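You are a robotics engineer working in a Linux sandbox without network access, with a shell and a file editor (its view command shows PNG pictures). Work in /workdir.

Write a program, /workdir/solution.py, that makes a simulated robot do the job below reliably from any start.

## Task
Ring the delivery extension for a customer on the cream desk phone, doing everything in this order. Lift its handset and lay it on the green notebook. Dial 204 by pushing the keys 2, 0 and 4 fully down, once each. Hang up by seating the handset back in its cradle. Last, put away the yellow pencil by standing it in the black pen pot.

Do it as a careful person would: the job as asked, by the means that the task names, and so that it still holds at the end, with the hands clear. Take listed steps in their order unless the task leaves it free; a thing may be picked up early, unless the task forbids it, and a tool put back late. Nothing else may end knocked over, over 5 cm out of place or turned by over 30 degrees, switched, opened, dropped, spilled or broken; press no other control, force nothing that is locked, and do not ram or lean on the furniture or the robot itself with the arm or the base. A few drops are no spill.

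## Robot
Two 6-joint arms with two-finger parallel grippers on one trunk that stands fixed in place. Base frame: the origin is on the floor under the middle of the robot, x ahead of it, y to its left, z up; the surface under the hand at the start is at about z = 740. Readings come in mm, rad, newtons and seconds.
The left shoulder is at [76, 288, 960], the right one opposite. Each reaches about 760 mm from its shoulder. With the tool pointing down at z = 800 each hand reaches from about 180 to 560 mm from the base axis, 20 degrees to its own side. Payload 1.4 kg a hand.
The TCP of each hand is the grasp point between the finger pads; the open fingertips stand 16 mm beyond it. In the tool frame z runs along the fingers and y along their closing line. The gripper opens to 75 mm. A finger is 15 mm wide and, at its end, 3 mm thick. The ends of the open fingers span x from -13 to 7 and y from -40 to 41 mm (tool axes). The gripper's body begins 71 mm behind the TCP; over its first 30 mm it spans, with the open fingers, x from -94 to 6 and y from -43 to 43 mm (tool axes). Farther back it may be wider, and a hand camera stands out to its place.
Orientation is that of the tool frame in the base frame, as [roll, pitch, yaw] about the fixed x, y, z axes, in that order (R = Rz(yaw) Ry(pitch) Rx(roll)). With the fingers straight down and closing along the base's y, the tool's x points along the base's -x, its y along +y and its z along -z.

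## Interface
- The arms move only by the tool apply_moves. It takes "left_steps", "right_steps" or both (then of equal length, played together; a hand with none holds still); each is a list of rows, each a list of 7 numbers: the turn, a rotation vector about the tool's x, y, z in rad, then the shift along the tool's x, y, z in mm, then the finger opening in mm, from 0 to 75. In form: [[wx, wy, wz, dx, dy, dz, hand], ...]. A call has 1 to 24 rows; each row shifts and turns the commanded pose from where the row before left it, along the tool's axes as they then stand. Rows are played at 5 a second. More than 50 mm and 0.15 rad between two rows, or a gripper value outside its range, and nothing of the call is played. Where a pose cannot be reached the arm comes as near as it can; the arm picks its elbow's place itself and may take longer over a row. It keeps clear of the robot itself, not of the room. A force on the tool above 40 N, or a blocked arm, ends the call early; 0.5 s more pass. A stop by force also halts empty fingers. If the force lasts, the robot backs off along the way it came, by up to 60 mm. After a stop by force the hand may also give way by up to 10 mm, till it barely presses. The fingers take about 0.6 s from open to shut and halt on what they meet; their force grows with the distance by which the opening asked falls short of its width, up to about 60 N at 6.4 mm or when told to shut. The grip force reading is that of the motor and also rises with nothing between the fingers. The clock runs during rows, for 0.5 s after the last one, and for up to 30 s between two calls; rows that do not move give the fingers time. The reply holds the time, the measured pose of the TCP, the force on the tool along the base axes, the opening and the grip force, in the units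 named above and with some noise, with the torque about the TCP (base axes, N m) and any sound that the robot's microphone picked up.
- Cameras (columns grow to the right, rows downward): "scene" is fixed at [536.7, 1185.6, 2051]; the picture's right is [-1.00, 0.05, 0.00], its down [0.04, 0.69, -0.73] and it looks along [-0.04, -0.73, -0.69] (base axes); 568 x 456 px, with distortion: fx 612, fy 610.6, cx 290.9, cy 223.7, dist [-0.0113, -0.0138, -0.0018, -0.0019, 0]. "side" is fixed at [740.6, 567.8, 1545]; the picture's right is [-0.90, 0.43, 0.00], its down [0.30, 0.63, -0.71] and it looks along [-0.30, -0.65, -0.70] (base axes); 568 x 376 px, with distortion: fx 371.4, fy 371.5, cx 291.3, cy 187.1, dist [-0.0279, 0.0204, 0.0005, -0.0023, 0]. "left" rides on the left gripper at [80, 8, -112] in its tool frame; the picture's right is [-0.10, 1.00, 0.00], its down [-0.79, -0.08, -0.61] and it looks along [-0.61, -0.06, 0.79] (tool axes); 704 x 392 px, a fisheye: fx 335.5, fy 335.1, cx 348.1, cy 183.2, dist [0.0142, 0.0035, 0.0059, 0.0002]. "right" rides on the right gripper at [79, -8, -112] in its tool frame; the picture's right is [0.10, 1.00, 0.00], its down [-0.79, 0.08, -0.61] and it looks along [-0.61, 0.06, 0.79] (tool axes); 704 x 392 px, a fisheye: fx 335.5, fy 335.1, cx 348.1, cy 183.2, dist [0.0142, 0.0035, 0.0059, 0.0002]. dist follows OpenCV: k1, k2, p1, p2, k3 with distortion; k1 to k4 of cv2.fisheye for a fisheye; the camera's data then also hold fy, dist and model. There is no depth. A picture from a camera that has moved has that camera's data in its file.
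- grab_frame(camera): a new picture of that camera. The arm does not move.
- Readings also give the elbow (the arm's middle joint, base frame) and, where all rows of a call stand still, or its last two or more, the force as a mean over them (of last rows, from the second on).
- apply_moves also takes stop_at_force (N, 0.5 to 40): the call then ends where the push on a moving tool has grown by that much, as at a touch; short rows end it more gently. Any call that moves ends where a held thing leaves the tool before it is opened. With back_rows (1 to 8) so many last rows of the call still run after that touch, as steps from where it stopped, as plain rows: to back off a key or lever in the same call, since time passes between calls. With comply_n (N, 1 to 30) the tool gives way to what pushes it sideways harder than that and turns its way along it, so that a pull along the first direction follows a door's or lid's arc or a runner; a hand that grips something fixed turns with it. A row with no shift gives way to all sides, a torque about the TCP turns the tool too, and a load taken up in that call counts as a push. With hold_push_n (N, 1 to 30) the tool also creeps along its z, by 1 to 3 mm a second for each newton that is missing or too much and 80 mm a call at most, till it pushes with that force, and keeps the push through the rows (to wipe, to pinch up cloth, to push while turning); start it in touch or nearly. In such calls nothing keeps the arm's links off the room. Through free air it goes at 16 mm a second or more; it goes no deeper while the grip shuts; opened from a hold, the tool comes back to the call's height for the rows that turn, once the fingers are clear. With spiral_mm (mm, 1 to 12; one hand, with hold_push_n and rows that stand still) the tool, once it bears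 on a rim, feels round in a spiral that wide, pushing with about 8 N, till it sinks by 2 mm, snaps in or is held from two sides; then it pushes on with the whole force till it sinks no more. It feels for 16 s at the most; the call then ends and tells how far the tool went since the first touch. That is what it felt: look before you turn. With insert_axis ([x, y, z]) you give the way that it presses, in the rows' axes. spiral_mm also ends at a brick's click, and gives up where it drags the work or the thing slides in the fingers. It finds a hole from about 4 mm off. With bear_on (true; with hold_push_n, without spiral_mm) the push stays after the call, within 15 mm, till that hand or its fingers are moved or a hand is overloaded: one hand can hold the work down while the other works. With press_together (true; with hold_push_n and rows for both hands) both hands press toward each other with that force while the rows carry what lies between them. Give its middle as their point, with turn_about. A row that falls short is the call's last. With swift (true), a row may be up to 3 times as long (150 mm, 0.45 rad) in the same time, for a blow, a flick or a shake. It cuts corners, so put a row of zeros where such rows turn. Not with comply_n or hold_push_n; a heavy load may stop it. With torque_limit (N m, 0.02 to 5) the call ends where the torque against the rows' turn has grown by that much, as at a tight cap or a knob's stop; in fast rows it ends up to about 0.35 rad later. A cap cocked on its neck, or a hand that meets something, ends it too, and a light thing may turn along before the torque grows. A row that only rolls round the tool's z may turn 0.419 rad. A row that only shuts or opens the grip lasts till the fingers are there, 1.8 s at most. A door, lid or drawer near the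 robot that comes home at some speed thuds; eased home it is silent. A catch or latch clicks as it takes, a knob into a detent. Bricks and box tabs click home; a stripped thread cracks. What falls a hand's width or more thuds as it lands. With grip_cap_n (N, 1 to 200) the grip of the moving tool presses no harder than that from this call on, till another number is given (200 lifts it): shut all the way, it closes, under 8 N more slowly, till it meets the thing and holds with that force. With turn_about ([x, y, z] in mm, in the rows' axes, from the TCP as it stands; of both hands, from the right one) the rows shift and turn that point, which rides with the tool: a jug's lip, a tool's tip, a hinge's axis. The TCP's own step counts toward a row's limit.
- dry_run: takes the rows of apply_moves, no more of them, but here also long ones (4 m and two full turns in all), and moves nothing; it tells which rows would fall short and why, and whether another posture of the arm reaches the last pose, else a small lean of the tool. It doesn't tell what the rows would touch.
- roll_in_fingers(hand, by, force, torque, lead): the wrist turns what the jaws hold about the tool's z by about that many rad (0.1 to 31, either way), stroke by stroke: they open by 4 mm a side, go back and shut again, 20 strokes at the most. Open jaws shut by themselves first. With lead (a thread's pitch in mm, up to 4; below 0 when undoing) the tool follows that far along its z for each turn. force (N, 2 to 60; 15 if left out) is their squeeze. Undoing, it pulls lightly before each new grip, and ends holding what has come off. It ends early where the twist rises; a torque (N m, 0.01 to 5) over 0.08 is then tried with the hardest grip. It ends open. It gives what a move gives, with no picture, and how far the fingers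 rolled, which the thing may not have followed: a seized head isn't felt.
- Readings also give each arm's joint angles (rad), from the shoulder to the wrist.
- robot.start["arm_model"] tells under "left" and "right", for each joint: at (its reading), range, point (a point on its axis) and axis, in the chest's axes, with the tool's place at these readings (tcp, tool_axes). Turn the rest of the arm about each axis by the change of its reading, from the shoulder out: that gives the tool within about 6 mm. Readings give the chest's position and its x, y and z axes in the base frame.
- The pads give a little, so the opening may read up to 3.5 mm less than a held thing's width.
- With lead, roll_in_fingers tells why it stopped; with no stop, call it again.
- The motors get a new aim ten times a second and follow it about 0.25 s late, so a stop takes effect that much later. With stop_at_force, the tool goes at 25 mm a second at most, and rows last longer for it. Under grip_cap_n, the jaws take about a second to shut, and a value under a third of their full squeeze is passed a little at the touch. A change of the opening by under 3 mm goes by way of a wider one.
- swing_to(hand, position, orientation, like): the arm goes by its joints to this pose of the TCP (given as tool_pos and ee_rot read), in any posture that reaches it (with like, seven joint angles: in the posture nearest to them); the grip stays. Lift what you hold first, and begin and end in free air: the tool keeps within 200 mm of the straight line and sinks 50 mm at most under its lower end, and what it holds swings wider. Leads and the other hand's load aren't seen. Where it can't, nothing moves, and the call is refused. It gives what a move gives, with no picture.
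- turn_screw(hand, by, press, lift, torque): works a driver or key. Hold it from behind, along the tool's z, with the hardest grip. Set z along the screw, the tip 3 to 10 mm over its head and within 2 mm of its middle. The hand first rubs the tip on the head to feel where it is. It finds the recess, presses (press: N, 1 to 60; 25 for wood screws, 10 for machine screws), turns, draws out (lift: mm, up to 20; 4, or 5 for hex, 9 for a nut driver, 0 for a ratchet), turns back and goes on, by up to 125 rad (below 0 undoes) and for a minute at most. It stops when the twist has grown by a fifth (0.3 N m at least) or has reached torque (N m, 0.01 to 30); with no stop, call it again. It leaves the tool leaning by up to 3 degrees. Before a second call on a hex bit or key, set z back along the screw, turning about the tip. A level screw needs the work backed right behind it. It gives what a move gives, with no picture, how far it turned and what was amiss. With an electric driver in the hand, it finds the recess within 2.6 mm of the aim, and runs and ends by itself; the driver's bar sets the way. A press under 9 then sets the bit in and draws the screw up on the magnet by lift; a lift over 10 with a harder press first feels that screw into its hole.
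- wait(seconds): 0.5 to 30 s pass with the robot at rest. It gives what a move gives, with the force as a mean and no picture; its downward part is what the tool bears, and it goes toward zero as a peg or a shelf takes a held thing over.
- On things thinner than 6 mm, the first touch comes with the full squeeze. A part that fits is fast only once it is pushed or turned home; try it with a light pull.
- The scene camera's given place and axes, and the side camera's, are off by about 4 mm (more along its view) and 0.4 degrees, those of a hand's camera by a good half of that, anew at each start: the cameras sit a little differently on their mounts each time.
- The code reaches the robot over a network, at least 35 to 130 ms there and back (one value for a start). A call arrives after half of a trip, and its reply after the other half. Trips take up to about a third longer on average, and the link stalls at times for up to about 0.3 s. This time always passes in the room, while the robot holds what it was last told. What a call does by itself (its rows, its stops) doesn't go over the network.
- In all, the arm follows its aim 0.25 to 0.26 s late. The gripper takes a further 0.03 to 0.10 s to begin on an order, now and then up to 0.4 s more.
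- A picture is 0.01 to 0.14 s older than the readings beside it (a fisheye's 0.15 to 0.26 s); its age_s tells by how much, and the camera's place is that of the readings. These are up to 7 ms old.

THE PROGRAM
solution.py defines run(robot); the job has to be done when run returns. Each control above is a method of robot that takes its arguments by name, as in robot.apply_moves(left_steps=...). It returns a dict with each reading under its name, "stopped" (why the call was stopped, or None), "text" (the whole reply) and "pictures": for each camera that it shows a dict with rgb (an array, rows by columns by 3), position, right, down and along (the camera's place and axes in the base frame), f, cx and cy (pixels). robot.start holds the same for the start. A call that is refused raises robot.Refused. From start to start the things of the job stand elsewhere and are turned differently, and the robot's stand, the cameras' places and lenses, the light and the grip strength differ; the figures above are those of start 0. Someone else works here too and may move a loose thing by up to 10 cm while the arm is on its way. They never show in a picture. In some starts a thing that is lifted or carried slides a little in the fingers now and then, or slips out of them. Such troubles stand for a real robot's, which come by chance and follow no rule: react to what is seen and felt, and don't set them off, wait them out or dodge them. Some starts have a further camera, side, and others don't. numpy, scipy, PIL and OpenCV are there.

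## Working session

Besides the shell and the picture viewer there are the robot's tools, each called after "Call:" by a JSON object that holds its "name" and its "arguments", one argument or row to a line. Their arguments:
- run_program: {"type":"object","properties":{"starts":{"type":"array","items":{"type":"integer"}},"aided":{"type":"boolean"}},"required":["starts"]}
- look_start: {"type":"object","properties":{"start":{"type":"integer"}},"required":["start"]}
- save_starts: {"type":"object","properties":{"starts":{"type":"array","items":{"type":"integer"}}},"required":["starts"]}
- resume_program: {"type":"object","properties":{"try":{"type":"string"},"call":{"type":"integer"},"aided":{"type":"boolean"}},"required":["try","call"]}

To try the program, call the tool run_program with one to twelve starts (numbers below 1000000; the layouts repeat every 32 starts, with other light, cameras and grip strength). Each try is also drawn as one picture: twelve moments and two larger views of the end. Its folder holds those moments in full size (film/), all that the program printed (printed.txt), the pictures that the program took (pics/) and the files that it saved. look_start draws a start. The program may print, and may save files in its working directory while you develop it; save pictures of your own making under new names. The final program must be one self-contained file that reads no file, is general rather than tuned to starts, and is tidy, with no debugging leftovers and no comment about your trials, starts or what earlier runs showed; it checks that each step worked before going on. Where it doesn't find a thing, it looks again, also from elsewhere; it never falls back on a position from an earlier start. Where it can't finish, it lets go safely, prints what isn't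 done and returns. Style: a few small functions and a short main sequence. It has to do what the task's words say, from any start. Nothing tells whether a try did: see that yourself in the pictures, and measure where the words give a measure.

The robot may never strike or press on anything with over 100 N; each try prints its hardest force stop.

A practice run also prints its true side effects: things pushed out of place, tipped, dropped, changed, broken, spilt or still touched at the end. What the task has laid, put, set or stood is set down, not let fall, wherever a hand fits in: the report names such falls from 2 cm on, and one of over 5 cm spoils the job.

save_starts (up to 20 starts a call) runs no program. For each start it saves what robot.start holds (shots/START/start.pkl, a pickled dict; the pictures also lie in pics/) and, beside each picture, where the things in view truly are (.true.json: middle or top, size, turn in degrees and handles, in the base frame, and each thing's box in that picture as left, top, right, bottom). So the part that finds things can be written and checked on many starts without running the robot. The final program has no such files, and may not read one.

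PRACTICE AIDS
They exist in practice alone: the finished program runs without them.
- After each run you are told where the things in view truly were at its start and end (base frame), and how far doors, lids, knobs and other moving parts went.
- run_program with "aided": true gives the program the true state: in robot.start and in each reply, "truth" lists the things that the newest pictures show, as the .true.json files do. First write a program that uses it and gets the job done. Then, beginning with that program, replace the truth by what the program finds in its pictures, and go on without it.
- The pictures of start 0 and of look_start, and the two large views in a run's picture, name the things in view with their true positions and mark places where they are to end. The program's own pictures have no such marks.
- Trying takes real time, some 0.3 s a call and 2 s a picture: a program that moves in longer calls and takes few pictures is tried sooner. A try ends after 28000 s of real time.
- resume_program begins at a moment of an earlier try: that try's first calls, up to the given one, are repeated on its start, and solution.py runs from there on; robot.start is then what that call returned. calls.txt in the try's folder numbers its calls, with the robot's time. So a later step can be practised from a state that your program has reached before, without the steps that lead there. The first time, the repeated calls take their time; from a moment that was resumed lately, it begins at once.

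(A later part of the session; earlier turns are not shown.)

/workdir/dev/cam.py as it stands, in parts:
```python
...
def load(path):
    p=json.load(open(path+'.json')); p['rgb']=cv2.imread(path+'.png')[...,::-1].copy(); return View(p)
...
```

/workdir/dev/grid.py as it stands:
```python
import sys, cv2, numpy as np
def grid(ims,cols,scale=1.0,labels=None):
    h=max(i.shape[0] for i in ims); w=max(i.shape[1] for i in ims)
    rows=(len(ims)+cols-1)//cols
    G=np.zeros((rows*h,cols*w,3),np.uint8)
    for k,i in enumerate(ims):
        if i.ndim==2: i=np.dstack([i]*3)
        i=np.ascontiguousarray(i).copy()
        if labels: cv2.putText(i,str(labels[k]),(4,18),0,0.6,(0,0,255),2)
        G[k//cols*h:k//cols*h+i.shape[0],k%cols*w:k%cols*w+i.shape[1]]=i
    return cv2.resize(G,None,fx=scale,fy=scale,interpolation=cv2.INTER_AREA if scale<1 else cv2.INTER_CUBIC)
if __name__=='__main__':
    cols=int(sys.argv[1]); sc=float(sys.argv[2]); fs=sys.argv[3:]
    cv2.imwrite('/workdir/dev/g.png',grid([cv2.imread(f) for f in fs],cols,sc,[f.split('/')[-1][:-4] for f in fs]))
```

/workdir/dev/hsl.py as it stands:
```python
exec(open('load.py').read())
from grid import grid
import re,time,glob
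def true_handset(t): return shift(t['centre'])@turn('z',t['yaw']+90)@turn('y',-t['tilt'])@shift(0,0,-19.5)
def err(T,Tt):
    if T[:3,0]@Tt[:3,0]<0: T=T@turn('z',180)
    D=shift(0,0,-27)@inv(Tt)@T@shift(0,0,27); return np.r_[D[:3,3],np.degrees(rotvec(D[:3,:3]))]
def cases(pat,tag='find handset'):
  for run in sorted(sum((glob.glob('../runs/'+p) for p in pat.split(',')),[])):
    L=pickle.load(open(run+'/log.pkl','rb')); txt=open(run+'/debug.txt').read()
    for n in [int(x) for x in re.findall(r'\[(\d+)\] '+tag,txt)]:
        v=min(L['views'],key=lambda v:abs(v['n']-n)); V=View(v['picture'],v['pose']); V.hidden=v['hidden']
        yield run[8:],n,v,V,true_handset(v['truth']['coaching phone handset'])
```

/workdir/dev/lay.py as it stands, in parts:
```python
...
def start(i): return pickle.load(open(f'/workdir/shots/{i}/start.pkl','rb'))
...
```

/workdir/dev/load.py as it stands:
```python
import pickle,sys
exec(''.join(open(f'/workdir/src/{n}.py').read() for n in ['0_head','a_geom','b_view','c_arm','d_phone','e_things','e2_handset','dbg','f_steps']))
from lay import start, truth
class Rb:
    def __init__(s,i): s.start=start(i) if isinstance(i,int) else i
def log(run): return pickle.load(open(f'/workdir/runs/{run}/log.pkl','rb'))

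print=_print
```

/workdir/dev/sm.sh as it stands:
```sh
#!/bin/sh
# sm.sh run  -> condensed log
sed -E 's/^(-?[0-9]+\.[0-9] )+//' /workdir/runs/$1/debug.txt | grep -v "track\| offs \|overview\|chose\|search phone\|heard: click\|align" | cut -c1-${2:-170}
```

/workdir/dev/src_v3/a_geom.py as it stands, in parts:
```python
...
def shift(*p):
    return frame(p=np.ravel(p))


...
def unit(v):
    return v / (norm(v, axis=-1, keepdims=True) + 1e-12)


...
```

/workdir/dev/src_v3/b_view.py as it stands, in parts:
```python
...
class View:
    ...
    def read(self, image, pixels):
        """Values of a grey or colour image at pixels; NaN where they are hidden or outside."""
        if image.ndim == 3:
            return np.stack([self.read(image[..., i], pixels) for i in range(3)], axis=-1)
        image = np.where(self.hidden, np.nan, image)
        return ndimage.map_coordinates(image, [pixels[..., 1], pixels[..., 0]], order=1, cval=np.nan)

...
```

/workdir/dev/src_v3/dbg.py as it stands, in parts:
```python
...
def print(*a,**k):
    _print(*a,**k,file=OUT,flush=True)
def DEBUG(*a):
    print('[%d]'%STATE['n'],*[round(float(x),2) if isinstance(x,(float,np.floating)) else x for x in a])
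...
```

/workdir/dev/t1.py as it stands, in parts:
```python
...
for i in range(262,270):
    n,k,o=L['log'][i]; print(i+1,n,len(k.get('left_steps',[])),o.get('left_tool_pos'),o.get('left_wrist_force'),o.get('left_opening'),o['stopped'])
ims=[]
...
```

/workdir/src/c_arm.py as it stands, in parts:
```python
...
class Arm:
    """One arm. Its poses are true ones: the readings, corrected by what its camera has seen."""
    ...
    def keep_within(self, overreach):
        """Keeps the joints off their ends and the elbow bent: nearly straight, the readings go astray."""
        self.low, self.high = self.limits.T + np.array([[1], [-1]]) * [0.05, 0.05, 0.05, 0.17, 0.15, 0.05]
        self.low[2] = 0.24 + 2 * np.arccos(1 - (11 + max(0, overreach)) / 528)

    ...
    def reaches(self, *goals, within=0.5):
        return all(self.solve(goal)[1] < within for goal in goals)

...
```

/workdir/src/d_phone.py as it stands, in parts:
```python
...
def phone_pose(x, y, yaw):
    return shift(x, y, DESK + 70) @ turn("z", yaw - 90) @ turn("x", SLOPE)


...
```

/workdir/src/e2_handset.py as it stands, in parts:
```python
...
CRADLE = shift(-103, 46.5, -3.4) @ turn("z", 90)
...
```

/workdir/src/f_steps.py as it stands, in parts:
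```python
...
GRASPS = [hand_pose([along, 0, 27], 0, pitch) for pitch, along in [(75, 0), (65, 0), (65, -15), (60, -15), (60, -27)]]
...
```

Call:
{"name": "run_program", "arguments": {
  "starts": [114,115,116,117,118,119,120,121],
  "aided": true
}}

```text
start 114: the program ran to its end; ended at 327 s after 315 calls; force stops 0; side effects: none; picture: runs/017_start114/film.png
truly, at the start (base frame, mm): coaching phone handset middle [681.0, 139.0, 856.0], turned -90.0 degrees; notebook middle [362.0, 312.0, 746.0], turned -56.0 degrees; coaching phone two key middle [676.0, 36.0, 823.0], slid to 0.0 (shut 0.0, open 2.0); coaching phone zero key middle [641.0, 36.0, 780.0], slid to 0.0 (shut 0.0, open 2.0); coaching phone four key middle [665.0, 57.0, 809.0], slid to 0.0 (shut 0.0, open 2.0); coaching phone cradle top [696.0, 139.0, 844.0], turned -90.0 degrees; pencil middle [350.0, -41.0, 743.0], turned -180.0 degrees; pen pot middle [398.0, -224.0, 787.0], turned -70.0 degrees; ballpoint middle [373.0, -220.0, 805.0], turned 20.0 degrees; ballpoint middle [415.0, -205.0, 805.0], turned 20.0 degrees; sponge middle [560.0, -260.0, 756.0]; ticket card middle [570.0, -430.0, 740.0], turned -87.0 degrees; mug middle [590.0, -120.0, 787.0], turned 20.0 degrees; ink pad middle [714.0, -270.0, 748.0], turned -90.0 degrees; extension card middle [560.0, -590.0, 740.0], turned -94.0 degrees; pencil middle [715.0, -445.0, 743.0], turned 178.0 degrees
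truly, at the end (base frame, mm): coaching phone handset middle [681.0, 143.0, 856.0], turned -90.0 degrees; notebook middle [362.0, 312.0, 746.0], turned -56.0 degrees; coaching phone two key middle [676.0, 36.0, 823.0], slid to 0.0 (shut 0.0, open 2.0); coaching phone zero key middle [641.0, 36.0, 780.0], slid to 0.0 (shut 0.0, open 2.0); coaching phone four key middle [665.0, 57.0, 809.0], slid to 0.0 (shut 0.0, open 2.0); coaching phone cradle top [696.0, 139.0, 844.0], turned -90.0 degrees; pencil middle [418.0, -221.0, 818.0], turned 110.0 degrees; pen pot middle [398.0, -224.0, 787.0], turned -70.0 degrees; ballpoint middle [373.0, -222.0, 804.0], turned 19.0 degrees; ballpoint middle [415.0, -205.0, 805.0], turned 20.0 degrees; sponge middle [560.0, -260.0, 756.0]
truly, parts that move: coaching phone two key slides from 0 (shut) to 2 (open) mm: 0 at the start, 0 to 1.5 on the way, 0 at the end; coaching phone zero key slides from 0 (shut) to 2 (open) mm: 0 at the start, 0 to 1.5 on the way, 0 at the end; coaching phone four key slides from 0 (shut) to 2 (open) mm: 0 at the start, 0 to 1.5 on the way, 0 at the end; coaching phone speaker key slides from 0 (shut) to 2 (open) mm: 0 at the start, 0 to 0 on the way, 0 at the end; coaching phone redial key slides from 0 (shut) to 2 (open) mm: 0 at the start, 0 to 0 on the way, 0 at the end; coaching phone star key slides from 0 (shut) to 2 (open) mm: 0 at the start, 0 to 0 on the way, 0 at the end; coaching phone seven key slides from 0 (shut) to 2 (open) mm: 0 at the start, 0 to 0 on the way, 0 at the end; coaching phone mail key slides from 0 (shut) to 2 (open) mm: 0 at the start, 0 to 0 on the way, 0 at the end

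start 115: the program ran to its end; ended at 347 s after 320 calls; force stops 0; side effects: none; picture: runs/017_start115/film.png
truly, at the start (base frame, mm): coaching phone handset middle [731.0, 39.0, 856.0], turned -90.0 degrees; notebook middle [435.0, 177.0, 746.0], turned -156.0 degrees; coaching phone two key middle [726.0, -64.0, 823.0], slid to 0.0 (shut 0.0, open 2.0); coaching phone zero key middle [691.0, -64.0, 780.0], slid to 0.0 (shut 0.0, open 2.0); coaching phone four key middle [715.0, -43.0, 809.0], slid to 0.0 (shut 0.0, open 2.0); coaching phone cradle top [746.0, 39.0, 844.0], turned -90.0 degrees; pencil middle [400.0, -141.0, 743.0], turned -180.0 degrees; pen pot middle [454.0, -305.0, 787.0], turned 75.0 degrees; ballpoint middle [430.0, -311.0, 805.0], turned 165.0 degrees; ballpoint middle [472.0, -323.0, 805.0], turned 165.0 degrees
truly, at the end (base frame, mm): coaching phone handset middle [731.0, 40.0, 856.0], turned -90.0 degrees; notebook middle [435.0, 177.0, 746.0], turned -156.0 degrees; coaching phone two key middle [727.0, -64.0, 823.0], slid to 0.0 (shut 0.0, open 2.0); coaching phone zero key middle [691.0, -64.0, 780.0], slid to 0.0 (shut 0.0, open 2.0); coaching phone four key middle [715.0, -43.0, 809.0], slid to 0.0 (shut 0.0, open 2.0); coaching phone cradle top [746.0, 39.0, 844.0], turned -90.0 degrees; pencil middle [475.0, -317.0, 818.0], turned 129.0 degrees; pen pot middle [458.0, -306.0, 787.0], turned 75.0 degrees; ballpoint middle [433.0, -312.0, 805.0], turned 165.0 degrees; ballpoint middle [485.0, -322.0, 803.0], turned 159.0 degrees
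truly, parts that move: coaching phone two key slides from 0 (shut) to 2 (open) mm: 0 at the start, 0 to 1.5 on the way, 0 at the end; coaching phone zero key slides from 0 (shut) to 2 (open) mm: 0 at the start, 0 to 1.5 on the way, 0 at the end; coaching phone four key slides from 0 (shut) to 2 (open) mm: 0 at the start, 0 to 1.5 on the way, 0 at the end; coaching phone redial key slides from 0 (shut) to 2 (open) mm: 0 at the start, 0 to 0 on the way, 0 at the end; coaching phone star key slides from 0 (shut) to 2 (open) mm: 0 at the start, 0 to 0 on the way, 0 at the end; coaching phone mail key slides from 0 (shut) to 2 (open) mm: 0 at the start, 0 to 0 on the way, 0 at the end; coaching phone seven key slides from 0 (shut) to 2 (open) mm: 0 at the start, 0 to 0 on the way, 0 at the end; coaching phone speaker key slides from 0 (shut) to 2 (open) mm: 0 at the start, 0 to 0 on the way, 0 at the end

start 116: the program ran to its end; ended at 321 s after 305 calls; force stops 0; side effects: none; picture: runs/017_start116/film.png
truly, at the start (base frame, mm): coaching phone handset middle [681.0, -11.0, 856.0], turned -90.0 degrees; notebook middle [342.0, 117.0, 746.0], turned 88.0 degrees; coaching phone two key middle [676.0, -114.0, 823.0], slid to 0.0 (shut 0.0, open 2.0); coaching phone zero key middle [641.0, -114.0, 780.0], slid to 0.0 (shut 0.0, open 2.0); coaching phone four key middle [665.0, -93.0, 809.0], slid to 0.0 (shut 0.0, open 2.0); coaching phone cradle top [696.0, -11.0, 844.0], turned -90.0 degrees; pencil middle [350.0, -191.0, 743.0], turned 180.0 degrees; pen pot middle [409.0, -359.0, 787.0], turned -38.0 degrees; ballpoint middle [413.0, -334.0, 805.0], turned 52.0 degrees; ballpoint middle [386.0, -369.0, 805.0], turned 52.0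 degrees; mug middle [590.0, -270.0, 787.0], turned 20.0 degrees; coaching phone speaker key middle [641.0, -169.0, 780.0], slid to 0.0 (shut 0.0, open 2.0); coaching phone hash key middle [641.0, -135.0, 780.0], slid to 0.0 (shut 0.0, open 2.0); coaching phone mute key middle [658.0, -169.0, 801.0], slid to 0.0 (shut 0.0, open 2.0); coaching phone nine key middle [653.0, -135.0, 795.0], slid to 0.0 (shut 0.0, open 2.0); coaching phone six key middle [664.0, -135.0, 809.0], slid to 0.0 (shut 0.0, open 2.0)
truly, at the end (base frame, mm): coaching phone handset middle [681.0, -13.0, 856.0], turned -90.0 degrees; notebook middle [342.0, 117.0, 746.0], turned 88.0 degrees; coaching phone two key middle [676.0, -114.0, 823.0], slid to 0.0 (shut 0.0, open 2.0); coaching phone zero key middle [641.0, -114.0, 780.0], slid to 0.0 (shut 0.0, open 2.0); coaching phone four key middle [665.0, -93.0, 809.0], slid to 0.0 (shut 0.0, open 2.0); coaching phone cradle top [696.0, -11.0, 844.0], turned -90.0 degrees; pencil middle [426.0, -377.0, 818.0], turned 51.0 degrees; pen pot middle [413.0, -362.0, 787.0], turned -37.0 degrees; ballpoint middle [393.0, -375.0, 803.0], turned 53.0 degrees; ballpoint middle [420.0, -340.0, 803.0], turned 53.0 degrees; mug middle [590.0, -270.0, 787.0], turned 20.0 degrees; sponge middle [560.0, -410.0, 756.0]
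truly, parts that move: coaching phone two key slides from 0 (shut) to 2 (open) mm: 0 at the start, 0 to 1.5 on the way, 0 at the end; coaching phone zero key slides from 0 (shut) to 2 (open) mm: 0 at the start, 0 to 1.5 on the way, 0 at the end; coaching phone four key slides from 0 (shut) to 2 (open) mm: 0 at the start, 0 to 1.5 on the way, 0 at the end; coaching phone speaker key slides from 0 (shut) to 2 (open) mm: 0 at the start, 0 to 0 on the way, 0 at the end; coaching phone hash key slides from 0 (shut) to 2 (open) mm: 0 at the start, 0 to 0 on the way, 0 at the end; coaching phone mute key slides from 0 (shut) to 2 (open) mm: 0 at the start, 0 to 0 on the way, 0 at the end; coaching phone nine key slides from 0 (shut) to 2 (open) mm: 0 at the start, 0 to 0 on the way, 0 at the end; coaching phone six key slides from 0 (shut) to 2 (open) mm: 0 at the start, 0 to 0 on the way, 0 at the end

start 117: the program ran to its end; ended at 347 s after 325 calls; force stops 0; side effects: none; picture: runs/017_start117/film.png
truly, at the start (base frame, mm): coaching phone handset middle [681.0, 89.0, 856.0], turned -90.0 degrees; notebook middle [395.0, 262.0, 746.0], turned -128.0 degrees; coaching phone two key middle [676.0, -14.0, 823.0], slid to 0.0 (shut 0.0, open 2.0); coaching phone zero key middle [641.0, -14.0, 780.0], slid to 0.0 (shut 0.0, open 2.0); coaching phone four key middle [665.0, 7.0, 809.0], slid to 0.0 (shut 0.0, open 2.0); coaching phone cradle top [696.0, 89.0, 844.0], turned -90.0 degrees; pencil middle [350.0, -91.0, 743.0], turned -180.0 degrees; pen pot middle [434.0, -232.0, 787.0], turned 72.0 degrees; ballpoint middle [409.0, -237.0, 805.0], turned 162.0 degrees; ballpoint middle [451.0, -251.0, 805.0], turned 162.0 degrees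; sponge middle [560.0, -310.0, 756.0]; mug middle [590.0, -170.0, 787.0], turned 20.0 degrees; ticket card middle [570.0, -480.0, 740.0], turned -87.0 degrees; ink pad middle [714.0, -320.0, 748.0], turned -90.0 degrees; coaching phone speaker key middle [641.0, -69.0, 780.0], slid to 0.0 (shut 0.0, open 2.0); coaching phone mute key middle [658.0, -69.0, 801.0], slid to 0.0 (shut 0.0, open 2.0)
truly, at the end (base frame, mm): coaching phone handset middle [681.0, 93.0, 856.0], turned -90.0 degrees; notebook middle [395.0, 262.0, 746.0], turned -129.0 degrees; coaching phone two key middle [677.0, -14.0, 823.0], slid to 0.0 (shut 0.0, open 2.0); coaching phone zero key middle [641.0, -14.0, 780.0], slid to 0.0 (shut 0.0, open 2.0); coaching phone four key middle [665.0, 7.0, 809.0], slid to 0.0 (shut 0.0, open 2.0); coaching phone cradle top [696.0, 89.0, 844.0], turned -90.0 degrees; pencil middle [455.0, -247.0, 818.0], turned 72.0 degrees; pen pot middle [439.0, -234.0, 787.0], turned 73.0 degrees; ballpoint middle [416.0, -235.0, 803.0], turned 160.0 degrees; ballpoint middle [467.0, -251.0, 803.0], turned 155.0 degrees; sponge middle [560.0, -310.0, 756.0]; mug middle [590.0, -170.0, 787.0], turned 20.0 degrees
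truly, parts that move: coaching phone two key slides from 0 (shut) to 2 (open) mm: 0 at the start, 0 to 1.5 on the way, 0 at the end; coaching phone zero key slides from 0 (shut) to 2 (open) mm: 0 at the start, 0 to 1.5 on the way, 0 at the end; coaching phone four key slides from 0 (shut) to 2 (open) mm: 0 at the start, 0 to 1.5 on the way, 0 at the end; coaching phone speaker key slides from 0 (shut) to 2 (open) mm: 0 at the start, 0 to 0 on the way, 0 at the end; coaching phone mute key slides from 0 (shut) to 2 (open) mm: 0 at the start, 0 to 0 on the way, 0 at the end; coaching phone redial key slides from 0 (shut) to 2 (open) mm: 0 at the start, 0 to 0 on the way, 0 at the end; coaching phone star key slides from 0 (shut) to 2 (open) mm: 0 at the start, 0 to 0 on the way, 0 at the end; coaching phone seven key slides from 0 (shut) to 2 (open) mm: 0 at the start, 0 to 0 on the way, 0 at the end

start 118: the program ran to its end; ended at 329 s after 319 calls; force stops 0; side effects: none; picture: runs/017_start118/film.png
truly, at the start (base frame, mm): coaching phone handset middle [681.0, 89.0, 856.0], turned -90.0 degrees; notebook middle [425.0, 269.0, 746.0], turned 89.0 degrees; coaching phone two key middle [676.0, -14.0, 823.0], slid to 0.0 (shut 0.0, open 2.0); coaching phone zero key middle [641.0, -14.0, 780.0], slid to 0.0 (shut 0.0, open 2.0); coaching phone four key middle [665.0, 7.0, 809.0], slid to 0.0 (shut 0.0, open 2.0); coaching phone cradle top [696.0, 89.0, 844.0], turned -90.0 degrees; pencil middle [350.0, -91.0, 743.0], turned -180.0 degrees; pen pot middle [435.0, -219.0, 787.0], turned 152.0 degrees; ballpoint middle [435.0, -244.0, 805.0], turned -118.0 degrees; ballpoint middle [456.0, -205.0, 805.0], turned -118.0 degrees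; sponge middle [560.0, -310.0, 756.0]; mug middle [590.0, -170.0, 787.0], turned 20.0 degrees; ticket card middle [570.0, -480.0, 740.0], turned -87.0 degrees; ink pad middle [714.0, -320.0, 748.0], turned -90.0 degrees; coaching phone speaker key middle [641.0, -69.0, 780.0], slid to 0.0 (shut 0.0, open 2.0); coaching phone mute key middle [658.0, -69.0, 801.0], slid to 0.0 (shut 0.0, open 2.0)
truly, at the end (base frame, mm): coaching phone handset middle [681.0, 88.0, 856.0], turned -90.0 degrees; notebook middle [425.0, 269.0, 746.0], turned 89.0 degrees; coaching phone two key middle [676.0, -14.0, 823.0], slid to 0.0 (shut 0.0, open 2.0); coaching phone zero key middle [641.0, -14.0, 780.0], slid to 0.0 (shut 0.0, open 2.0); coaching phone four key middle [665.0, 7.0, 809.0], slid to 0.0 (shut 0.0, open 2.0); coaching phone cradle top [696.0, 89.0, 844.0], turned -90.0 degrees; pencil middle [453.0, -233.0, 818.0], turned 115.0 degrees; pen pot middle [438.0, -220.0, 787.0], turned 152.0 degrees; ballpoint middle [439.0, -245.0, 805.0], turned -118.0 degrees; ballpoint middle [459.0, -207.0, 805.0], turned -118.0 degrees; sponge middle [560.0, -310.0, 756.0]; mug middle [590.0, -170.0, 787.0], turned 20.0 degrees
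truly, parts that move: coaching phone two key slides from 0 (shut) to 2 (open) mm: 0 at the start, 0 to 1.5 on the way, 0 at the end; coaching phone zero key slides from 0 (shut) to 2 (open) mm: 0 at the start, 0 to 1.3 on the way, 0 at the end; coaching phone four key slides from 0 (shut) to 2 (open) mm: 0 at the start, 0 to 1.5 on the way, 0 at the end; coaching phone speaker key slides from 0 (shut) to 2 (open) mm: 0 at the start, 0 to 0 on the way, 0 at the end; coaching phone mute key slides from 0 (shut) to 2 (open) mm: 0 at the start, 0 to 0 on the way, 0 at the end; coaching phone redial key slides from 0 (shut) to 2 (open) mm: 0 at the start, 0 to 0 on the way, 0 at the end; coaching phone star key slides from 0 (shut) to 2 (open) mm: 0 at the start, 0 to 0 on the way, 0 at the end; coaching phone seven key slides from 0 (shut) to 2 (open) mm: 0 at the start, 0 to 0 on the way, 0 at the end

start 119: the program ran to its end; ended at 304 s after 284 calls; force stops 0; side effects: none; picture: runs/017_start119/film.png
truly, at the start (base frame, mm): coaching phone handset middle [731.0, -11.0, 856.0], turned -90.0 degrees; notebook middle [466.0, 138.0, 746.0], turned -102.0 degrees; coaching phone two key middle [726.0, -114.0, 823.0], slid to 0.0 (shut 0.0, open 2.0); coaching phone zero key middle [691.0, -114.0, 780.0], slid to 0.0 (shut 0.0, open 2.0); coaching phone four key middle [715.0, -93.0, 809.0], slid to 0.0 (shut 0.0, open 2.0); coaching phone cradle top [746.0, -11.0, 844.0], turned -90.0 degrees; pencil middle [400.0, -191.0, 743.0], turned 180.0 degrees; pen pot middle [497.0, -278.0, 787.0], turned 32.0 degrees; ballpoint middle [475.0, -266.0, 805.0], turned 122.0 degrees; ballpoint middle [498.0, -303.0, 805.0], turned 122.0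 degrees; mug middle [640.0, -270.0, 787.0], turned 20.0 degrees
truly, at the end (base frame, mm): coaching phone handset middle [467.0, 138.0, 772.0], turned -98.0 degrees; notebook middle [466.0, 138.0, 746.0], turned -102.0 degrees; coaching phone two key middle [726.0, -114.0, 823.0], slid to 0.0 (shut 0.0, open 2.0); coaching phone zero key middle [691.0, -114.0, 780.0], slid to 0.0 (shut 0.0, open 2.0); coaching phone four key middle [715.0, -93.0, 809.0], slid to 0.0 (shut 0.0, open 2.0); coaching phone cradle top [746.0, -11.0, 844.0], turned -90.0 degrees; pencil middle [400.0, -191.0, 743.0], turned 180.0 degrees; pen pot middle [497.0, -278.0, 787.0], turned 32.0 degrees; ballpoint middle [475.0, -266.0, 805.0], turned 122.0 degrees; ballpoint middle [498.0, -303.0, 805.0], turned 122.0 degrees
truly, parts that move: coaching phone two key slides from 0 (shut) to 2 (open) mm: 0 at the start, 0 to 0 on the way, 0 at the end; coaching phone zero key slides from 0 (shut) to 2 (open) mm: 0 at the start, 0 to 0 on the way, 0 at the end; coaching phone four key slides from 0 (shut) to 2 (open) mm: 0 at the start, 0 to 0 on the way, 0 at the end; coaching phone hash key slides from 0 (shut) to 2 (open) mm: 0 at the start, 0 to 0 on the way, 0 at the end; coaching phone speaker key slides from 0 (shut) to 2 (open) mm: 0 at the start, 0 to 0 on the way, 0 at the end; coaching phone star key slides from 0 (shut) to 2 (open) mm: 0 at the start, 0 to 0 on the way, 0 at the end; coaching phone nine key slides from 0 (shut) to 2 (open) mm: 0 at the start, 0 to 0 on the way, 0 at the end; coaching phone eight key slides from 0 (shut) to 2 (open) mm: 0 at the start, 0 to 0 on the way, 0 at the end

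start 120: the program ran to its end; ended at 351 s after 321 calls; force stops 0; side effects: none; picture: runs/017_start120/film.png
truly, at the start (base frame, mm): coaching phone handset middle [731.0, 39.0, 856.0], turned -90.0 degrees; notebook middle [376.0, 59.0, 746.0], turned 81.0 degrees; coaching phone two key middle [726.0, -64.0, 823.0], slid to 0.0 (shut 0.0, open 2.0); coaching phone zero key middle [691.0, -64.0, 780.0], slid to 0.0 (shut 0.0, open 2.0); coaching phone four key middle [715.0, -43.0, 809.0], slid to 0.0 (shut 0.0, open 2.0); coaching phone cradle top [746.0, 39.0, 844.0], turned -90.0 degrees; pencil middle [400.0, -141.0, 743.0], turned -180.0 degrees; pen pot middle [476.0, -320.0, 787.0], turned 76.0 degrees; ballpoint middle [452.0, -327.0, 805.0], turned 166.0 degrees; ballpoint middle [494.0, -337.0, 805.0], turned 166.0 degrees
truly, at the end (base frame, mm): coaching phone handset middle [731.0, 41.0, 856.0], turned -90.0 degrees; notebook middle [376.0, 59.0, 746.0], turned 81.0 degrees; coaching phone two key middle [727.0, -64.0, 823.0], slid to 0.0 (shut 0.0, open 2.0); coaching phone zero key middle [691.0, -64.0, 780.0], slid to 0.0 (shut 0.0, open 2.0); coaching phone four key middle [715.0, -43.0, 809.0], slid to 0.0 (shut 0.0, open 2.0); coaching phone cradle top [746.0, 39.0, 844.0], turned -90.0 degrees; pencil middle [496.0, -324.0, 818.0], turned 78.0 degrees; pen pot middle [477.0, -320.0, 787.0], turned 76.0 degrees; ballpoint middle [453.0, -327.0, 805.0], turned 166.0 degrees; ballpoint middle [503.0, -335.0, 803.0], turned 161.0 degrees
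truly, parts that move: coaching phone two key slides from 0 (shut) to 2 (open) mm: 0 at the start, 0 to 1.5 on the way, 0 at the end; coaching phone zero key slides from 0 (shut) to 2 (open) mm: 0 at the start, 0 to 1.5 on the way, 0 at the end; coaching phone four key slides from 0 (shut) to 2 (open) mm: 0 at the start, 0 to 1.5 on the way, 0 at the end; coaching phone redial key slides from 0 (shut) to 2 (open) mm: 0 at the start, 0 to 0 on the way, 0 at the end; coaching phone star key slides from 0 (shut) to 2 (open) mm: 0 at the start, 0 to 0 on the way, 0 at the end; coaching phone seven key slides from 0 (shut) to 2 (open) mm: 0 at the start, 0 to 0 on the way, 0 at the end; coaching phone mail key slides from 0 (shut) to 2 (open) mm: 0 at the start, 0 to 0 on the way, 0 at the end; coaching phone speaker key slides from 0 (shut) to 2 (open) mm: 0 at the start, 0 to 0 on the way, 0 at the end

start 121: the program ran to its end; ended at 336 s after 328 calls; force stops 0; side effects: none; picture: runs/017_start121/film.png
truly, at the start (base frame, mm): coaching phone handset middle [681.0, 39.0, 856.0], turned -90.0 degrees; notebook middle [355.0, 101.0, 746.0], turned -139.0 degrees; coaching phone two key middle [676.0, -64.0, 823.0], slid to 0.0 (shut 0.0, open 2.0); coaching phone zero key middle [641.0, -64.0, 780.0], slid to 0.0 (shut 0.0, open 2.0); coaching phone four key middle [665.0, -43.0, 809.0], slid to 0.0 (shut 0.0, open 2.0); coaching phone cradle top [696.0, 39.0, 844.0], turned -90.0 degrees; pencil middle [350.0, -141.0, 743.0], turned 180.0 degrees; pen pot middle [454.0, -229.0, 787.0], turned 147.0 degrees; ballpoint middle [452.0, -254.0, 805.0], turned -123.0 degrees; ballpoint middle [476.0, -218.0, 805.0], turned -123.0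 degrees; mug middle [590.0, -220.0, 787.0], turned 20.0 degrees; sponge middle [560.0, -360.0, 756.0]; coaching phone speaker key middle [641.0, -119.0, 780.0], slid to 0.0 (shut 0.0, open 2.0); coaching phone mute key middle [658.0, -119.0, 801.0], slid to 0.0 (shut 0.0, open 2.0); coaching phone hash key middle [641.0, -85.0, 780.0], slid to 0.0 (shut 0.0, open 2.0); coaching phone nine key middle [653.0, -85.0, 795.0], slid to 0.0 (shut 0.0, open 2.0)
truly, at the end (base frame, mm): coaching phone handset middle [681.0, 41.0, 856.0], turned -90.0 degrees; notebook middle [355.0, 101.0, 746.0], turned -139.0 degrees; coaching phone two key middle [676.0, -64.0, 823.0], slid to 0.0 (shut 0.0, open 2.0); coaching phone zero key middle [641.0, -64.0, 780.0], slid to 0.0 (shut 0.0, open 2.0); coaching phone four key middle [665.0, -43.0, 809.0], slid to 0.0 (shut 0.0, open 2.0); coaching phone cradle top [696.0, 39.0, 844.0], turned -90.0 degrees; pencil middle [473.0, -245.0, 818.0], turned 109.0 degrees; pen pot middle [459.0, -232.0, 787.0], turned 146.0 degrees; ballpoint middle [457.0, -257.0, 805.0], turned -124.0 degrees; ballpoint middle [481.0, -220.0, 805.0], turned -124.0 degrees; sponge middle [560.0, -360.0, 756.0]; mug middle [590.0, -220.0, 787.0], turned 20.0 degrees
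truly, parts that move: coaching phone two key slides from 0 (shut) to 2 (open) mm: 0 at the start, 0 to 1.5 on the way, 0 at the end; coaching phone zero key slides from 0 (shut) to 2 (open) mm: 0 at the start, 0 to 1.5 on the way, 0 at the end; coaching phone four key slides from 0 (shut) to 2 (open) mm: 0 at the start, 0 to 1.5 on the way, 0 at the end; coaching phone speaker key slides from 0 (shut) to 2 (open) mm: 0 at the start, 0 to 0 on the way, 0 at the end; coaching phone mute key slides from 0 (shut) to 2 (open) mm: 0 at the start, 0 to 0 on the way, 0 at the end; coaching phone hash key slides from 0 (shut) to 2 (open) mm: 0 at the start, 0 to 0 on the way, 0 at the end; coaching phone nine key slides from 0 (shut) to 2 (open) mm: 0 at the start, 0 to 0 on the way, 0 at the end; coaching phone redial key slides from 0 (shut) to 2 (open) mm: 0 at the start, 0 to 0 on the way, 0 at the end
```

```bash
cd /workdir && dev/sm.sh 017_start119 170 | awk -F'[][]' '$2>=75 || $2==""' | head -70; grep -v "^ *$" runs/017_start119/debug.txt | tail -5; for r in runs/017*; do echo "== $r";  dev/sm.sh $(basename $r) 150 | grep "push\|down handset\|yaw\|slide\|seated\|display\|!"; done
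```

```text
[75] touch [-15.1 -19.1  43.6]
[78] held handset 41.4 [454.2 123.3 794.5] -10 2 err [-2.7  2.1  2.2  3.8  2.8  0.4]
[79] let go at [455.8 124.7 795.1]
[85] under green notebook 0.55 ([464.0, 140.0], 168) ([466.0, 138.0, 746.0], -102.0, 0)
[85] on notebook? handset 0.95 [456.5 130.5 753.1] -6 0 err [-1.2  5.   0.6  2.9  0.3  0.6]
[85] place astray
[89] inspect green notebook 0.54 ([465.0, 140.0], 168) ([466.0, 138.0, 746.0], -102.0, 0)
[90] odd grasp [[0.5, 0.0, -0.87], [-35.0, 0.0, 27.0]]
[96] near handset 0.72 [456.7 127.5 756.3] -6 -2 err [ 0.3  3.5  3.8 -0.2  2.1  0.5]
[99] near handset 0.57 [456.6 125.4 751.8] -6 2 err [-1.7  1.5 -0.7 -0.4 -2.3  0.8]
[102] take 41.4
[104] held handset 41.4 [456.4 125.4 751.2] -6 2 err [ 0.2  2.8 -2.4 -0.5 -1.1 -0.1]
[113] held handset 41.4 [456.8 126.4 819.4] -8 1 err [ 1.1  1.9 -1.2  1.5  0.8  0.1]
[115] touch [-7.2 -9.5 33.5]
[118] held handset 41.4 [460.2 132.5 791.3] -8 1 err [ 0.6  1.9 -1.2  1.5  1.  -0. ]
[119] let go at [462.  134.4 796.9]
[125] under green notebook 0.55 ([465.0, 140.0], 168) ([466.0, 138.0, 746.0], -102.0, 0)
[125] on notebook? handset 0.95 [458.1 138.2 753.1] -10 0 err [-1.1  5.7  0.6  3.   0.1  0.1]
[125] place astray
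[129] inspect green notebook 0.54 ([465.0, 140.0], 168) ([466.0, 138.0, 746.0], -102.0, 0)
[130] odd grasp [[0.5, 0.18, -0.85], [-15.0, 0.0, 29.4]]
[136] near handset 0.85 [460.2 135.5 754.4] -10 -2 err [ 2.2  4.9  1.9 -0.2  1.7  0.5]
[139] near handset 0.76 [457.9 134.4 755.5] -10 0 err [-0.7  3.   3.   0.7 -0.  -0.1]
[145] take 43.7
[147] held handset 43.7 [457.2 133.6 752.5] -10 0 err [-1.7  4.1 -1.   0.7 -0.1 -0.1]
[152] held handset 43.7 [463.9 139.1 796.2] -8 0 err [-0.2  3.2 -0.2 -0.3  1.4  0.6]
[168] touch [ 0.8  1.8 -0.4]
[171] held handset 43.7 [465.8 142.6 753. ] -8 0 err [-1.1  4.2 -0.5  0.6 -0.3  0.6]
[172] let go at [467.3 144.2 753.8]
[178] under green notebook 0.56 ([465.0, 140.0], 168) ([466.0, 138.0, 746.0], -102.0, 0)
[178] on notebook? handset 0.95 [466.3 145.8 753.3] -9 1 err [-1.2  5.7  0.7  4.2 -0.7  0.1]
[178] place astray
[183] inspect green notebook 0.55 ([463.0, 138.0], 168) ([466.0, 138.0, 746.0], -102.0, 0)
[184] odd grasp [[0.5, 0.18, -0.85], [-15.0, 0.0, 29.4]]
[189] near handset 0.92 [466.8 143.1 755.5] -8 -1 err [0.3 5.  3.  0.4 0.8 0.9]
[192] near handset 0.84 [464.2 141.5 756. ] -8 1 err [-2.6  2.8  3.5  0.7 -0.7  0.5]
[198] take 44.1
[200] held handset 44.1 [465.6 143.  759.3] -8 1 err [-2.2  2.2  5.8  1.  -0.8  0.5]
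[207] held handset 44.1 [463.8 138.  797. ] -8 0 err [ 0.1  2.1  7.5 -0.2  2.2  0.6]
[220] touch [3.6 3.6 5.9]
[223] held handset 44.1 [468.6 141.9 761.1] -9 1 err [-1.2  2.4  6.6  1.  -0.7  0. ]
[224] let go at [471.2 144.7 762.7]
[230] under green notebook 0.56 ([465.0, 140.0], 168) ([466.0, 138.0, 746.0], -102.0, 0)
[230] on notebook? handset 0.95 [469.1 145.9 753.2] -9 1 err [-1.4  5.1  0.7  3.7 -0.9 -0.3]
[230] place astray
[235] inspect green notebook 0.55 ([463.0, 139.0], 168) ([466.0, 138.0, 746.0], -102.0, 0)
[236] odd grasp [[0.5, 0.18, -0.85], [-15.0, 0.0, 29.4]]
[240] near handset 0.88 [469.1 143.7 755.2] -8 -1 err [0.  4.3 2.7 0.9 1.3 0.5]
[244] near handset 0.86 [466.7 142.5 755.5] -9 1 err [-3.2  2.7  3.   0.9 -0.8  0.1]
[250] take 44.1
[252] held handset 44.1 [468.1 141.9 758.5] -9 1 err [-1.8  2.3  5.   0.8 -1.  -0.1]
[259] held handset 44.1 [463.  139.8 797.1] -8 0 err [-2.4  3.4  6.7  0.1  0.9  0.6]
[272] touch [1.3 0.8 6.7]
[275] held handset 44.1 [465.6 141.2 761.5] -9 0 err [-1.8  2.8  6.   0.3  0.8  0.5]
[276] let go at [468.7 144.3 763.4]
[282] under green notebook 0.56 ([465.0, 139.0], 168) ([466.0, 138.0, 746.0], -102.0, 0)
[282] on notebook? handset 0.94 [466.1 144.5 753.2] -9 0 err [-2.   4.7  0.7  3.5 -0.5 -0.5]
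[282] place astray
Not done: lay the handset on the notebook, dial 204, hang up, stand the pencil in the pot (the handset would not stay on the notebook).
[276] let go at [468.7 144.3 763.4]
[282] under green notebook 0.56 ([465.0, 139.0], 168) ([466.0, 138.0, 746.0], -102.0, 0)
[282] on notebook? handset 0.94 [466.1 144.5 753.2] -9 0 err [-2.   4.7  0.7  3.5 -0.5 -0.5]
[282] place astray
Not done: lay the handset on the notebook, dial 204, hang up, stand the pencil in the pot (the handset would not stay on the notebook).
== runs/017_start114
[116]  push 4 3.16 [-0.1  1.  -0.2]
[135]  push 4 2.2 [0.7 0.7 0.1]
[155]  push 4 3.64 [ 1.2  1.7 -1.1]
[212] touch [17.7  2.  -3.5] yaw 0.22
[212] down handset 0 [716.6 146.5 854.9] 0 50 err [ 4.9  6.5 -8.5 -0.1 -0.1  0.1]
[223] slide [ 1.3  1.2 -1.1]
[234] seated? True 0.81 0.66 rough 0.83 [np.float64(0.81), np.float64(0.42)]
[235] display 0.21
== runs/017_start115
[124]  push 4 4.37 [-0.6  2.2 -0.3]
[148]  push 4 3.95 [-0.4  2.4 -0.7]
[168]  push 4 2.77 [-0.8  0.1 -0.6]
[221] touch [19.  -2.7  3.5] yaw 0.18
[221] down handset 0 [758.7  37.7 860.3] 0 51 err [ 4.4  1.9  0.3  0.3 -0.6  0.6]
[232] slide [ 2.7 -2.   5.7]
[241] seated? True 0.82 1.2 rough 0.85 [np.float64(0.82), np.float64(0.31)]
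[242] display 0.16
== runs/017_start116
[108]  push 4 4.37 [-0.5  1.  -0.3]
[132]  push 4 4.35 [-0.9  2.1 -0.3]
[154]  push 4 1.95 [-0.7  0.1 -0.1]
[207] touch [17.3  1.8  2.4] yaw 0.66
[207] down handset 0 [709.   -9.7 858.5] 1 51 err [ 4.   0.2 -0.4  0.1 -0.7  0.5]
[214] slide [8.1 0.7 5.1]
[226] seated? True 0.84 1.32 rough 0.72 [np.float64(0.84), np.float64(0.34)]
[227] display 0.21
== runs/017_start117
[118]  push 4 4.47 [-0.1  3.6 -1.5]
[142]  push 4 4.53 [-0.6  2.1 -1.5]
[165]  push 4 4.67 [-2.   2.6 -1.3]
[220] touch [20.5 -0.1  2.6] yaw 0.33
[220] down handset 0 [713.8  91.2 861.4] 0 50 err [ 2.3  2.4 -3.   0.2 -0.3  0.5]
[232] slide [-2.7  1.1  4.5]
[242] seated? True 0.78 0.68 rough 0.91 [np.float64(0.78), np.float64(0.41)]
[243] display 0.23
== runs/017_start118
[111]  push 4 3.94 [ 0.1  1.4 -0.8]
[129]  push 4 0.82 [-0.9 -0.8  0. ]
[156]  push 4 7.27 [-1.   2.9 -1.3]
[213] touch [14.4 -2.3  0.2] yaw -0.68
[213] down handset 0 [707.   86.3 854.7] -1 50 err [-0.   0.4 -4.1 -1.6  1.  -1.9]
[224] slide [-2.  -4.5  2.8]
[234] seated? True 0.7 0.78 rough 0.76 [np.float64(0.7), np.float64(0.5)]
[235] display 0.01
== runs/017_start119
== runs/017_start120
[119]  push 4 3.25 [-0.6  1.5 -1.4]
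[142]  push 4 4.23 [ 0.6 -1.3 -0.5]
[162]  push 4 3.5 [ 1.2  1.3 -1.2]
[217] touch [11.7  0.7  5. ] yaw -0.64
[217] down handset 0 [754.3  36.6 856. ] -1 49 err [ 6.2 -2.5  1.7  0.7  0.8 -0.3]
[223] slide [4.1 1.4 8.5]
[227]   ! 241.6 None ['left hand out of reach, approached as far as the arm can: row 1 (row 1: the arm is stretched; short by 0.0 mm and 0.07 rad)']
[236] seated? True 0.88 1.3 rough 0.94 [np.float64(0.88), np.float64(0.29)]
[237] display 0.21
== runs/017_start121
[118]  push 4 3.75 [-0.7  0.4 -1. ]
[141]  push 4 2.67 [-0.2  0.8 -0.7]
[164]  push 4 3.75 [-0.3 -0.9 -1. ]
[216] touch [21.  -0.3  2.2] yaw 0.29
[216] down handset 0 [710.7  38.2 860.7] 0 51 err [ 5.3  0.4 -0.2  0.3 -0.7  0.7]
[227] slide [4.1 0.1 4.8]
[240] seated? True 0.72 0.98 rough 0.9 [np.float64(0.72), np.float64(0.52)]
[241] display -0.13
```

```bash
cd /workdir && sed -E 's/^(-?[0-9]+\.[0-9] )+//' runs/017_start119/debug.txt | grep -v "track\|overview\|search phone" | head -32 | cut -c1-190; cd dev; cat > t3.py <<'EOF'
exec(open('hsl.py').read()); DEBUG=lambda *a:0
for run in sorted(glob.glob('../runs/'+sys.argv[1]+'*')):
    L=pickle.load(open(run+'/log.pkl','rb')); txt=open(run+'/debug.txt').read()
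    for n in [int(x) for x in re.findall(r'\[(\d+)\]  push',txt)]:
        v=[v for v in L['views'] if v['n']<=n][-1]; side=v['side']; R=v['phone'][:3,:3]
        rows=[L['log'][i] for i in range(v['n']+1,n)]
        P=np.array([o[side+'_tool_pos'] for _,_,o in rows])@R
        d=-np.diff(P[:,2]); c=['click' in o['text'] for _,_,o in rows][1:]
        k=c.index(True) if True in c else len(c)
        print(run[8:],n,' '.join(('%.1f'%x)+('*' if y else '') for x,y in list(zip(d,c))[max(0,k-5):]),'| slide',(P[-1]-P[k])[:2])
EOF
python3 t3.py 017
```

```text
[0] ===== get_ready
[6] align left 77 78 [-3.3  1.6  1.5]
[12] align right 61 78 [-0.3 -1.5 -0.7]
[15] align right 78 78 [-0.3 -1.6 -0.7]
[23] left offs [-0.  -0.1 -0.1 -2.6 -1.5  0.6] [-11.2   4.6   1.4] phone [-16.5 -28.2  -1. ] -4.1
[30] right offs [ 0.  -0.  -0.  -0.5  1.  -0.3] [-2.3  2.9  0.3] phone [ 5.4 -7.9 -0.1] -1.8
[30] chose right [[0.5, 1.35, 0.71, -0.18, 2.07, 0.16]]
[30] ===== lay_handset
[35] inspect green notebook 0.96 ([468.0, 140.0], 165) ([466.0, 138.0, 746.0], -102.0, 0)
[42] right offs [ 0.   0.1 -0.1 -0.3  0.5 -2.3] [-1.4  2.9  1.3] phone [2.1 0.6 0.5] 0.1
[46] right offs [ 0.   0.2 -0.1 -0.3  0.4 -2.4] [-1.4  2.9  1.5] phone [1.4 0.8 0.6] 0.1
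[53] at grasp [-3.  -1.3 -1.7]
[59] take 41.4
[61] held handset 41.4 [746.7 -10.3 842.5] 0 50 err [-0.2  0.7 -1.2 -0.   0.1 -0.1]
[65] held handset 41.4 [741.3 -13.  887.9] 1 48 err [ 1.2  0.3  0.1 -0.5 -0.   0.8]
[73] held handset 41.4 [453.9 121.9 817.6] -10 3 err [-2.2  1.5  1.2  4.4  2.4  0.2]
[75] touch [-15.1 -19.1  43.6]
[78] held handset 41.4 [454.2 123.3 794.5] -10 2 err [-2.7  2.1  2.2  3.8  2.8  0.4]
[79] let go at [455.8 124.7 795.1]
[85] under green notebook 0.55 ([464.0, 140.0], 168) ([466.0, 138.0, 746.0], -102.0, 0)
[85] on notebook? handset 0.95 [456.5 130.5 753.1] -6 0 err [-1.2  5.   0.6  2.9  0.3  0.6]
[85] place astray
[89] inspect green notebook 0.54 ([465.0, 140.0], 168) ([466.0, 138.0, 746.0], -102.0, 0)
[90] odd grasp [[0.5, 0.0, -0.87], [-35.0, 0.0, 27.0]]
[96] near handset 0.72 [456.7 127.5 756.3] -6 -2 err [ 0.3  3.5  3.8 -0.2  2.1  0.5]
[99] near handset 0.57 [456.6 125.4 751.8] -6 2 err [-1.7  1.5 -0.7 -0.4 -2.3  0.8]
[102] take 41.4
[104] held handset 41.4 [456.4 125.4 751.2] -6 2 err [ 0.2  2.8 -2.4 -0.5 -1.1 -0.1]
[113] held handset 41.4 [456.8 126.4 819.4] -8 1 err [ 1.1  1.9 -1.2  1.5  0.8  0.1]
[115] touch [-7.2 -9.5 33.5]
[118] held handset 41.4 [460.2 132.5 791.3] -8 1 err [ 0.6  1.9 -1.2  1.5  1.  -0. ]
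[119] let go at [462.  134.4 796.9]
017_start114 116 0.0 1.0 1.2 1.5 0.9* -0.0 0.8 0.6 | slide [-0.1 -0.2]
017_start114 135 2.0 0.7 1.4 1.5* 0.2 0.5 0.2 | slide [-0.2  0.2]
017_start114 155 3.0 1.0 1.2 1.5 0.5 0.8* 0.6 -0.3 0.2 | slide [0.4 0.1]
017_start115 124 0.5 1.5 1.5 0.9 0.6 1.1* 0.5 0.1 0.1 | slide [0.1 0.3]
017_start115 148 0.2 0.4 1.6 1.1 1.5 0.4* 0.6 0.1 0.2 | slide [-0.   0.3]
017_start115 168 1.3 3.5 0.3 1.4 1.5* 0.1 0.4 0.1 | slide [-0.8  1. ]
017_start116 108 1.2 1.0 0.7 1.1 2.2 0.6* 0.2 0.5 0.3 | slide [-0.2  0.2]
017_start116 132 0.2 0.2 -0.1 2.7 1.1 0.6* 0.5 0.5 0.2 | slide [0.2 0.3]
017_start116 154 2.6 0.7 1.9 1.1* 0.2 0.9 0.5 | slide [-0.5  0.1]
017_start117 118 0.0 2.6 0.3 1.4 0.6 0.9* 0.7 0.3 0.2 | slide [0.1 0.2]
017_start117 142 0.8 2.1 0.9 0.8 0.8 1.0* 0.6 0.4 0.1 | slide [-0.1  0.5]
017_start117 165 0.0 2.1 0.5 1.7 1.0 0.6* 0.5 0.0 0.6 | slide [-0.1  0.3]
017_start118 111 1.8 1.3 1.6 0.7 0.8 0.9* 0.3 0.3 0.2 | slide [-0.  -0.1]
017_start118 129 2.9 1.4 2.2* 0.1 0.1 1.0 | slide [-0.9  1.5]
017_start118 156 0.5 0.8 1.3 0.6 0.8 0.4* 0.6 0.5 0.0 | slide [-0.2  0.2]
017_start120 119 1.3 1.5 1.1 1.9 0.4 0.8* 0.8 0.3 0.2 | slide [-0.1  0.3]
017_start120 142 0.3 1.7 0.9 2.3 1.3 0.5* 0.4 0.4 0.1 | slide [0.2 0.2]
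017_start120 162 1.3 1.5 0.9 1.8 0.7 1.1* 0.3 0.1 0.2 | slide [0.4 0.6]
017_start121 118 1.4 0.9 1.5 2.1 0.2 0.7* 0.8 -0.1 0.4 | slide [-0.1  0.1]
017_start121 141 1.0 1.3 1.2 0.8 1.5* 0.3 1.0 0.1 | slide [-0.7  0.7]
017_start121 164 1.0 1.9 1.3 1.0 1.2 0.6* 0.2 0.2 0.1 | slide [0.1 0.3]
```

```bash
cd /workdir/dev && cat lay.py | head -30; cat > t4.py <<'EOF'
exec(open('hsl.py').read()); DEBUG=lambda *a:0
s=start(0); rb=Rb(s)
for side in ('left','right'):
  arm=Arm(rb,side,dict(s))
  for over in (0,15,30):
    arm.keep_within(over)
    for x,y in [(715,-114),(715,-64),(715,-14),(665,-114)]:
        out=[]
        for g in GRASPS:
            P=phone_pose(x,y,0); T=P@CRADLE@shift(0,0,-4)@g; d=unit((T[:3,3]-arm.shoulder)*[1,1,0])
            out.append(max([m for m in range(-40,61,2) if arm.reaches(shift(d*m)@T)],default=-99))
        print(side,over,x,y,out)
EOF
python3 t4.py; grep -h " offs " ../runs/01[5-7]*/debug.txt | awk '$2=="left"' | sed -E 's/.*\] \[ *(-?[0-9.]+).*phone.*/\1/' | sort -n | awk '{a[NR]=$1} END {print a[1],a[int(NR*.05)],a[int(NR/2)],a[int(NR*.95)],a[NR]}'
```

```text
import pickle, json, glob, numpy as np
def truth(i):
    T={}
    for f in glob.glob(f'/workdir/shots/{i}/pics/*.true.json'):
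        for t in json.load(open(f))['things']:
            T.setdefault(t['name'],t)
    return T
def start(i): return pickle.load(open(f'/workdir/shots/{i}/start.pkl','rb'))
if __name__=='__main__':
  for i in range(40):
    T=truth(i); s=start(i)
    def g(n): 
        t=T.get(n); 
        return None if t is None else (t.get('centre',t.get('top')), t.get('yaw'), t.get('tilt'))
    print(i, list(s['pictures']), s['left_tool_pos'], s['right_tool_pos'], s['chest position'])
    for n in ['coaching phone handset','coaching phone cradle','coaching phone two key','coaching phone zero key','notebook','pencil','pen pot','mug']:
        print('   ',n,g(n), T.get(n,{}).get('size'))
    print('    others', [n for n in T if 'phone' not in n])
left 0 715 -114 [-32, -10, -2, 4, 10]
left 0 715 -64 [-8, 14, 22, 30, 36]
left 0 715 -14 [12, 34, 44, 50, 58]
left 0 665 -114 [10, 32, 40, 46, 52]
left 15 715 -114 [-99, -26, -18, -10, -4]
left 15 715 -64 [-24, 0, 8, 14, 22]
left 15 715 -14 [-2, 20, 28, 36, 42]
left 15 665 -114 [-6, 18, 26, 32, 38]
left 30 715 -114 [-99, -40, -32, -24, -18]
left 30 715 -64 [-38, -16, -8, 0, 6]
left 30 715 -14 [-18, 6, 14, 22, 28]
left 30 665 -114 [-20, 2, 10, 18, 24]
right 0 715 -114 [-22, 0, 8, 16, 22]
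right 0 715 -64 [-99, -26, -18, -10, -4]
right 0 715 -14 [-99, -99, -99, -40, -34]
right 0 665 -114 [22, 44, 52, 60, 60]
right 15 715 -114 [-36, -14, -6, 2, 8]
right 15 715 -64 [-99, -40, -32, -26, -20]
right 15 715 -14 [-99, -99, -99, -99, -99]
right 15 665 -114 [6, 28, 38, 44, 50]
right 30 715 -114 [-99, -30, -20, -14, -8]
right 30 715 -64 [-99, -99, -99, -40, -34]
right 30 715 -14 [-99, -99, -99, -99, -99]
right 30 665 -114 [-8, 14, 22, 30, 36]
-22.8 -14.6 4. 16.4 16.9
```

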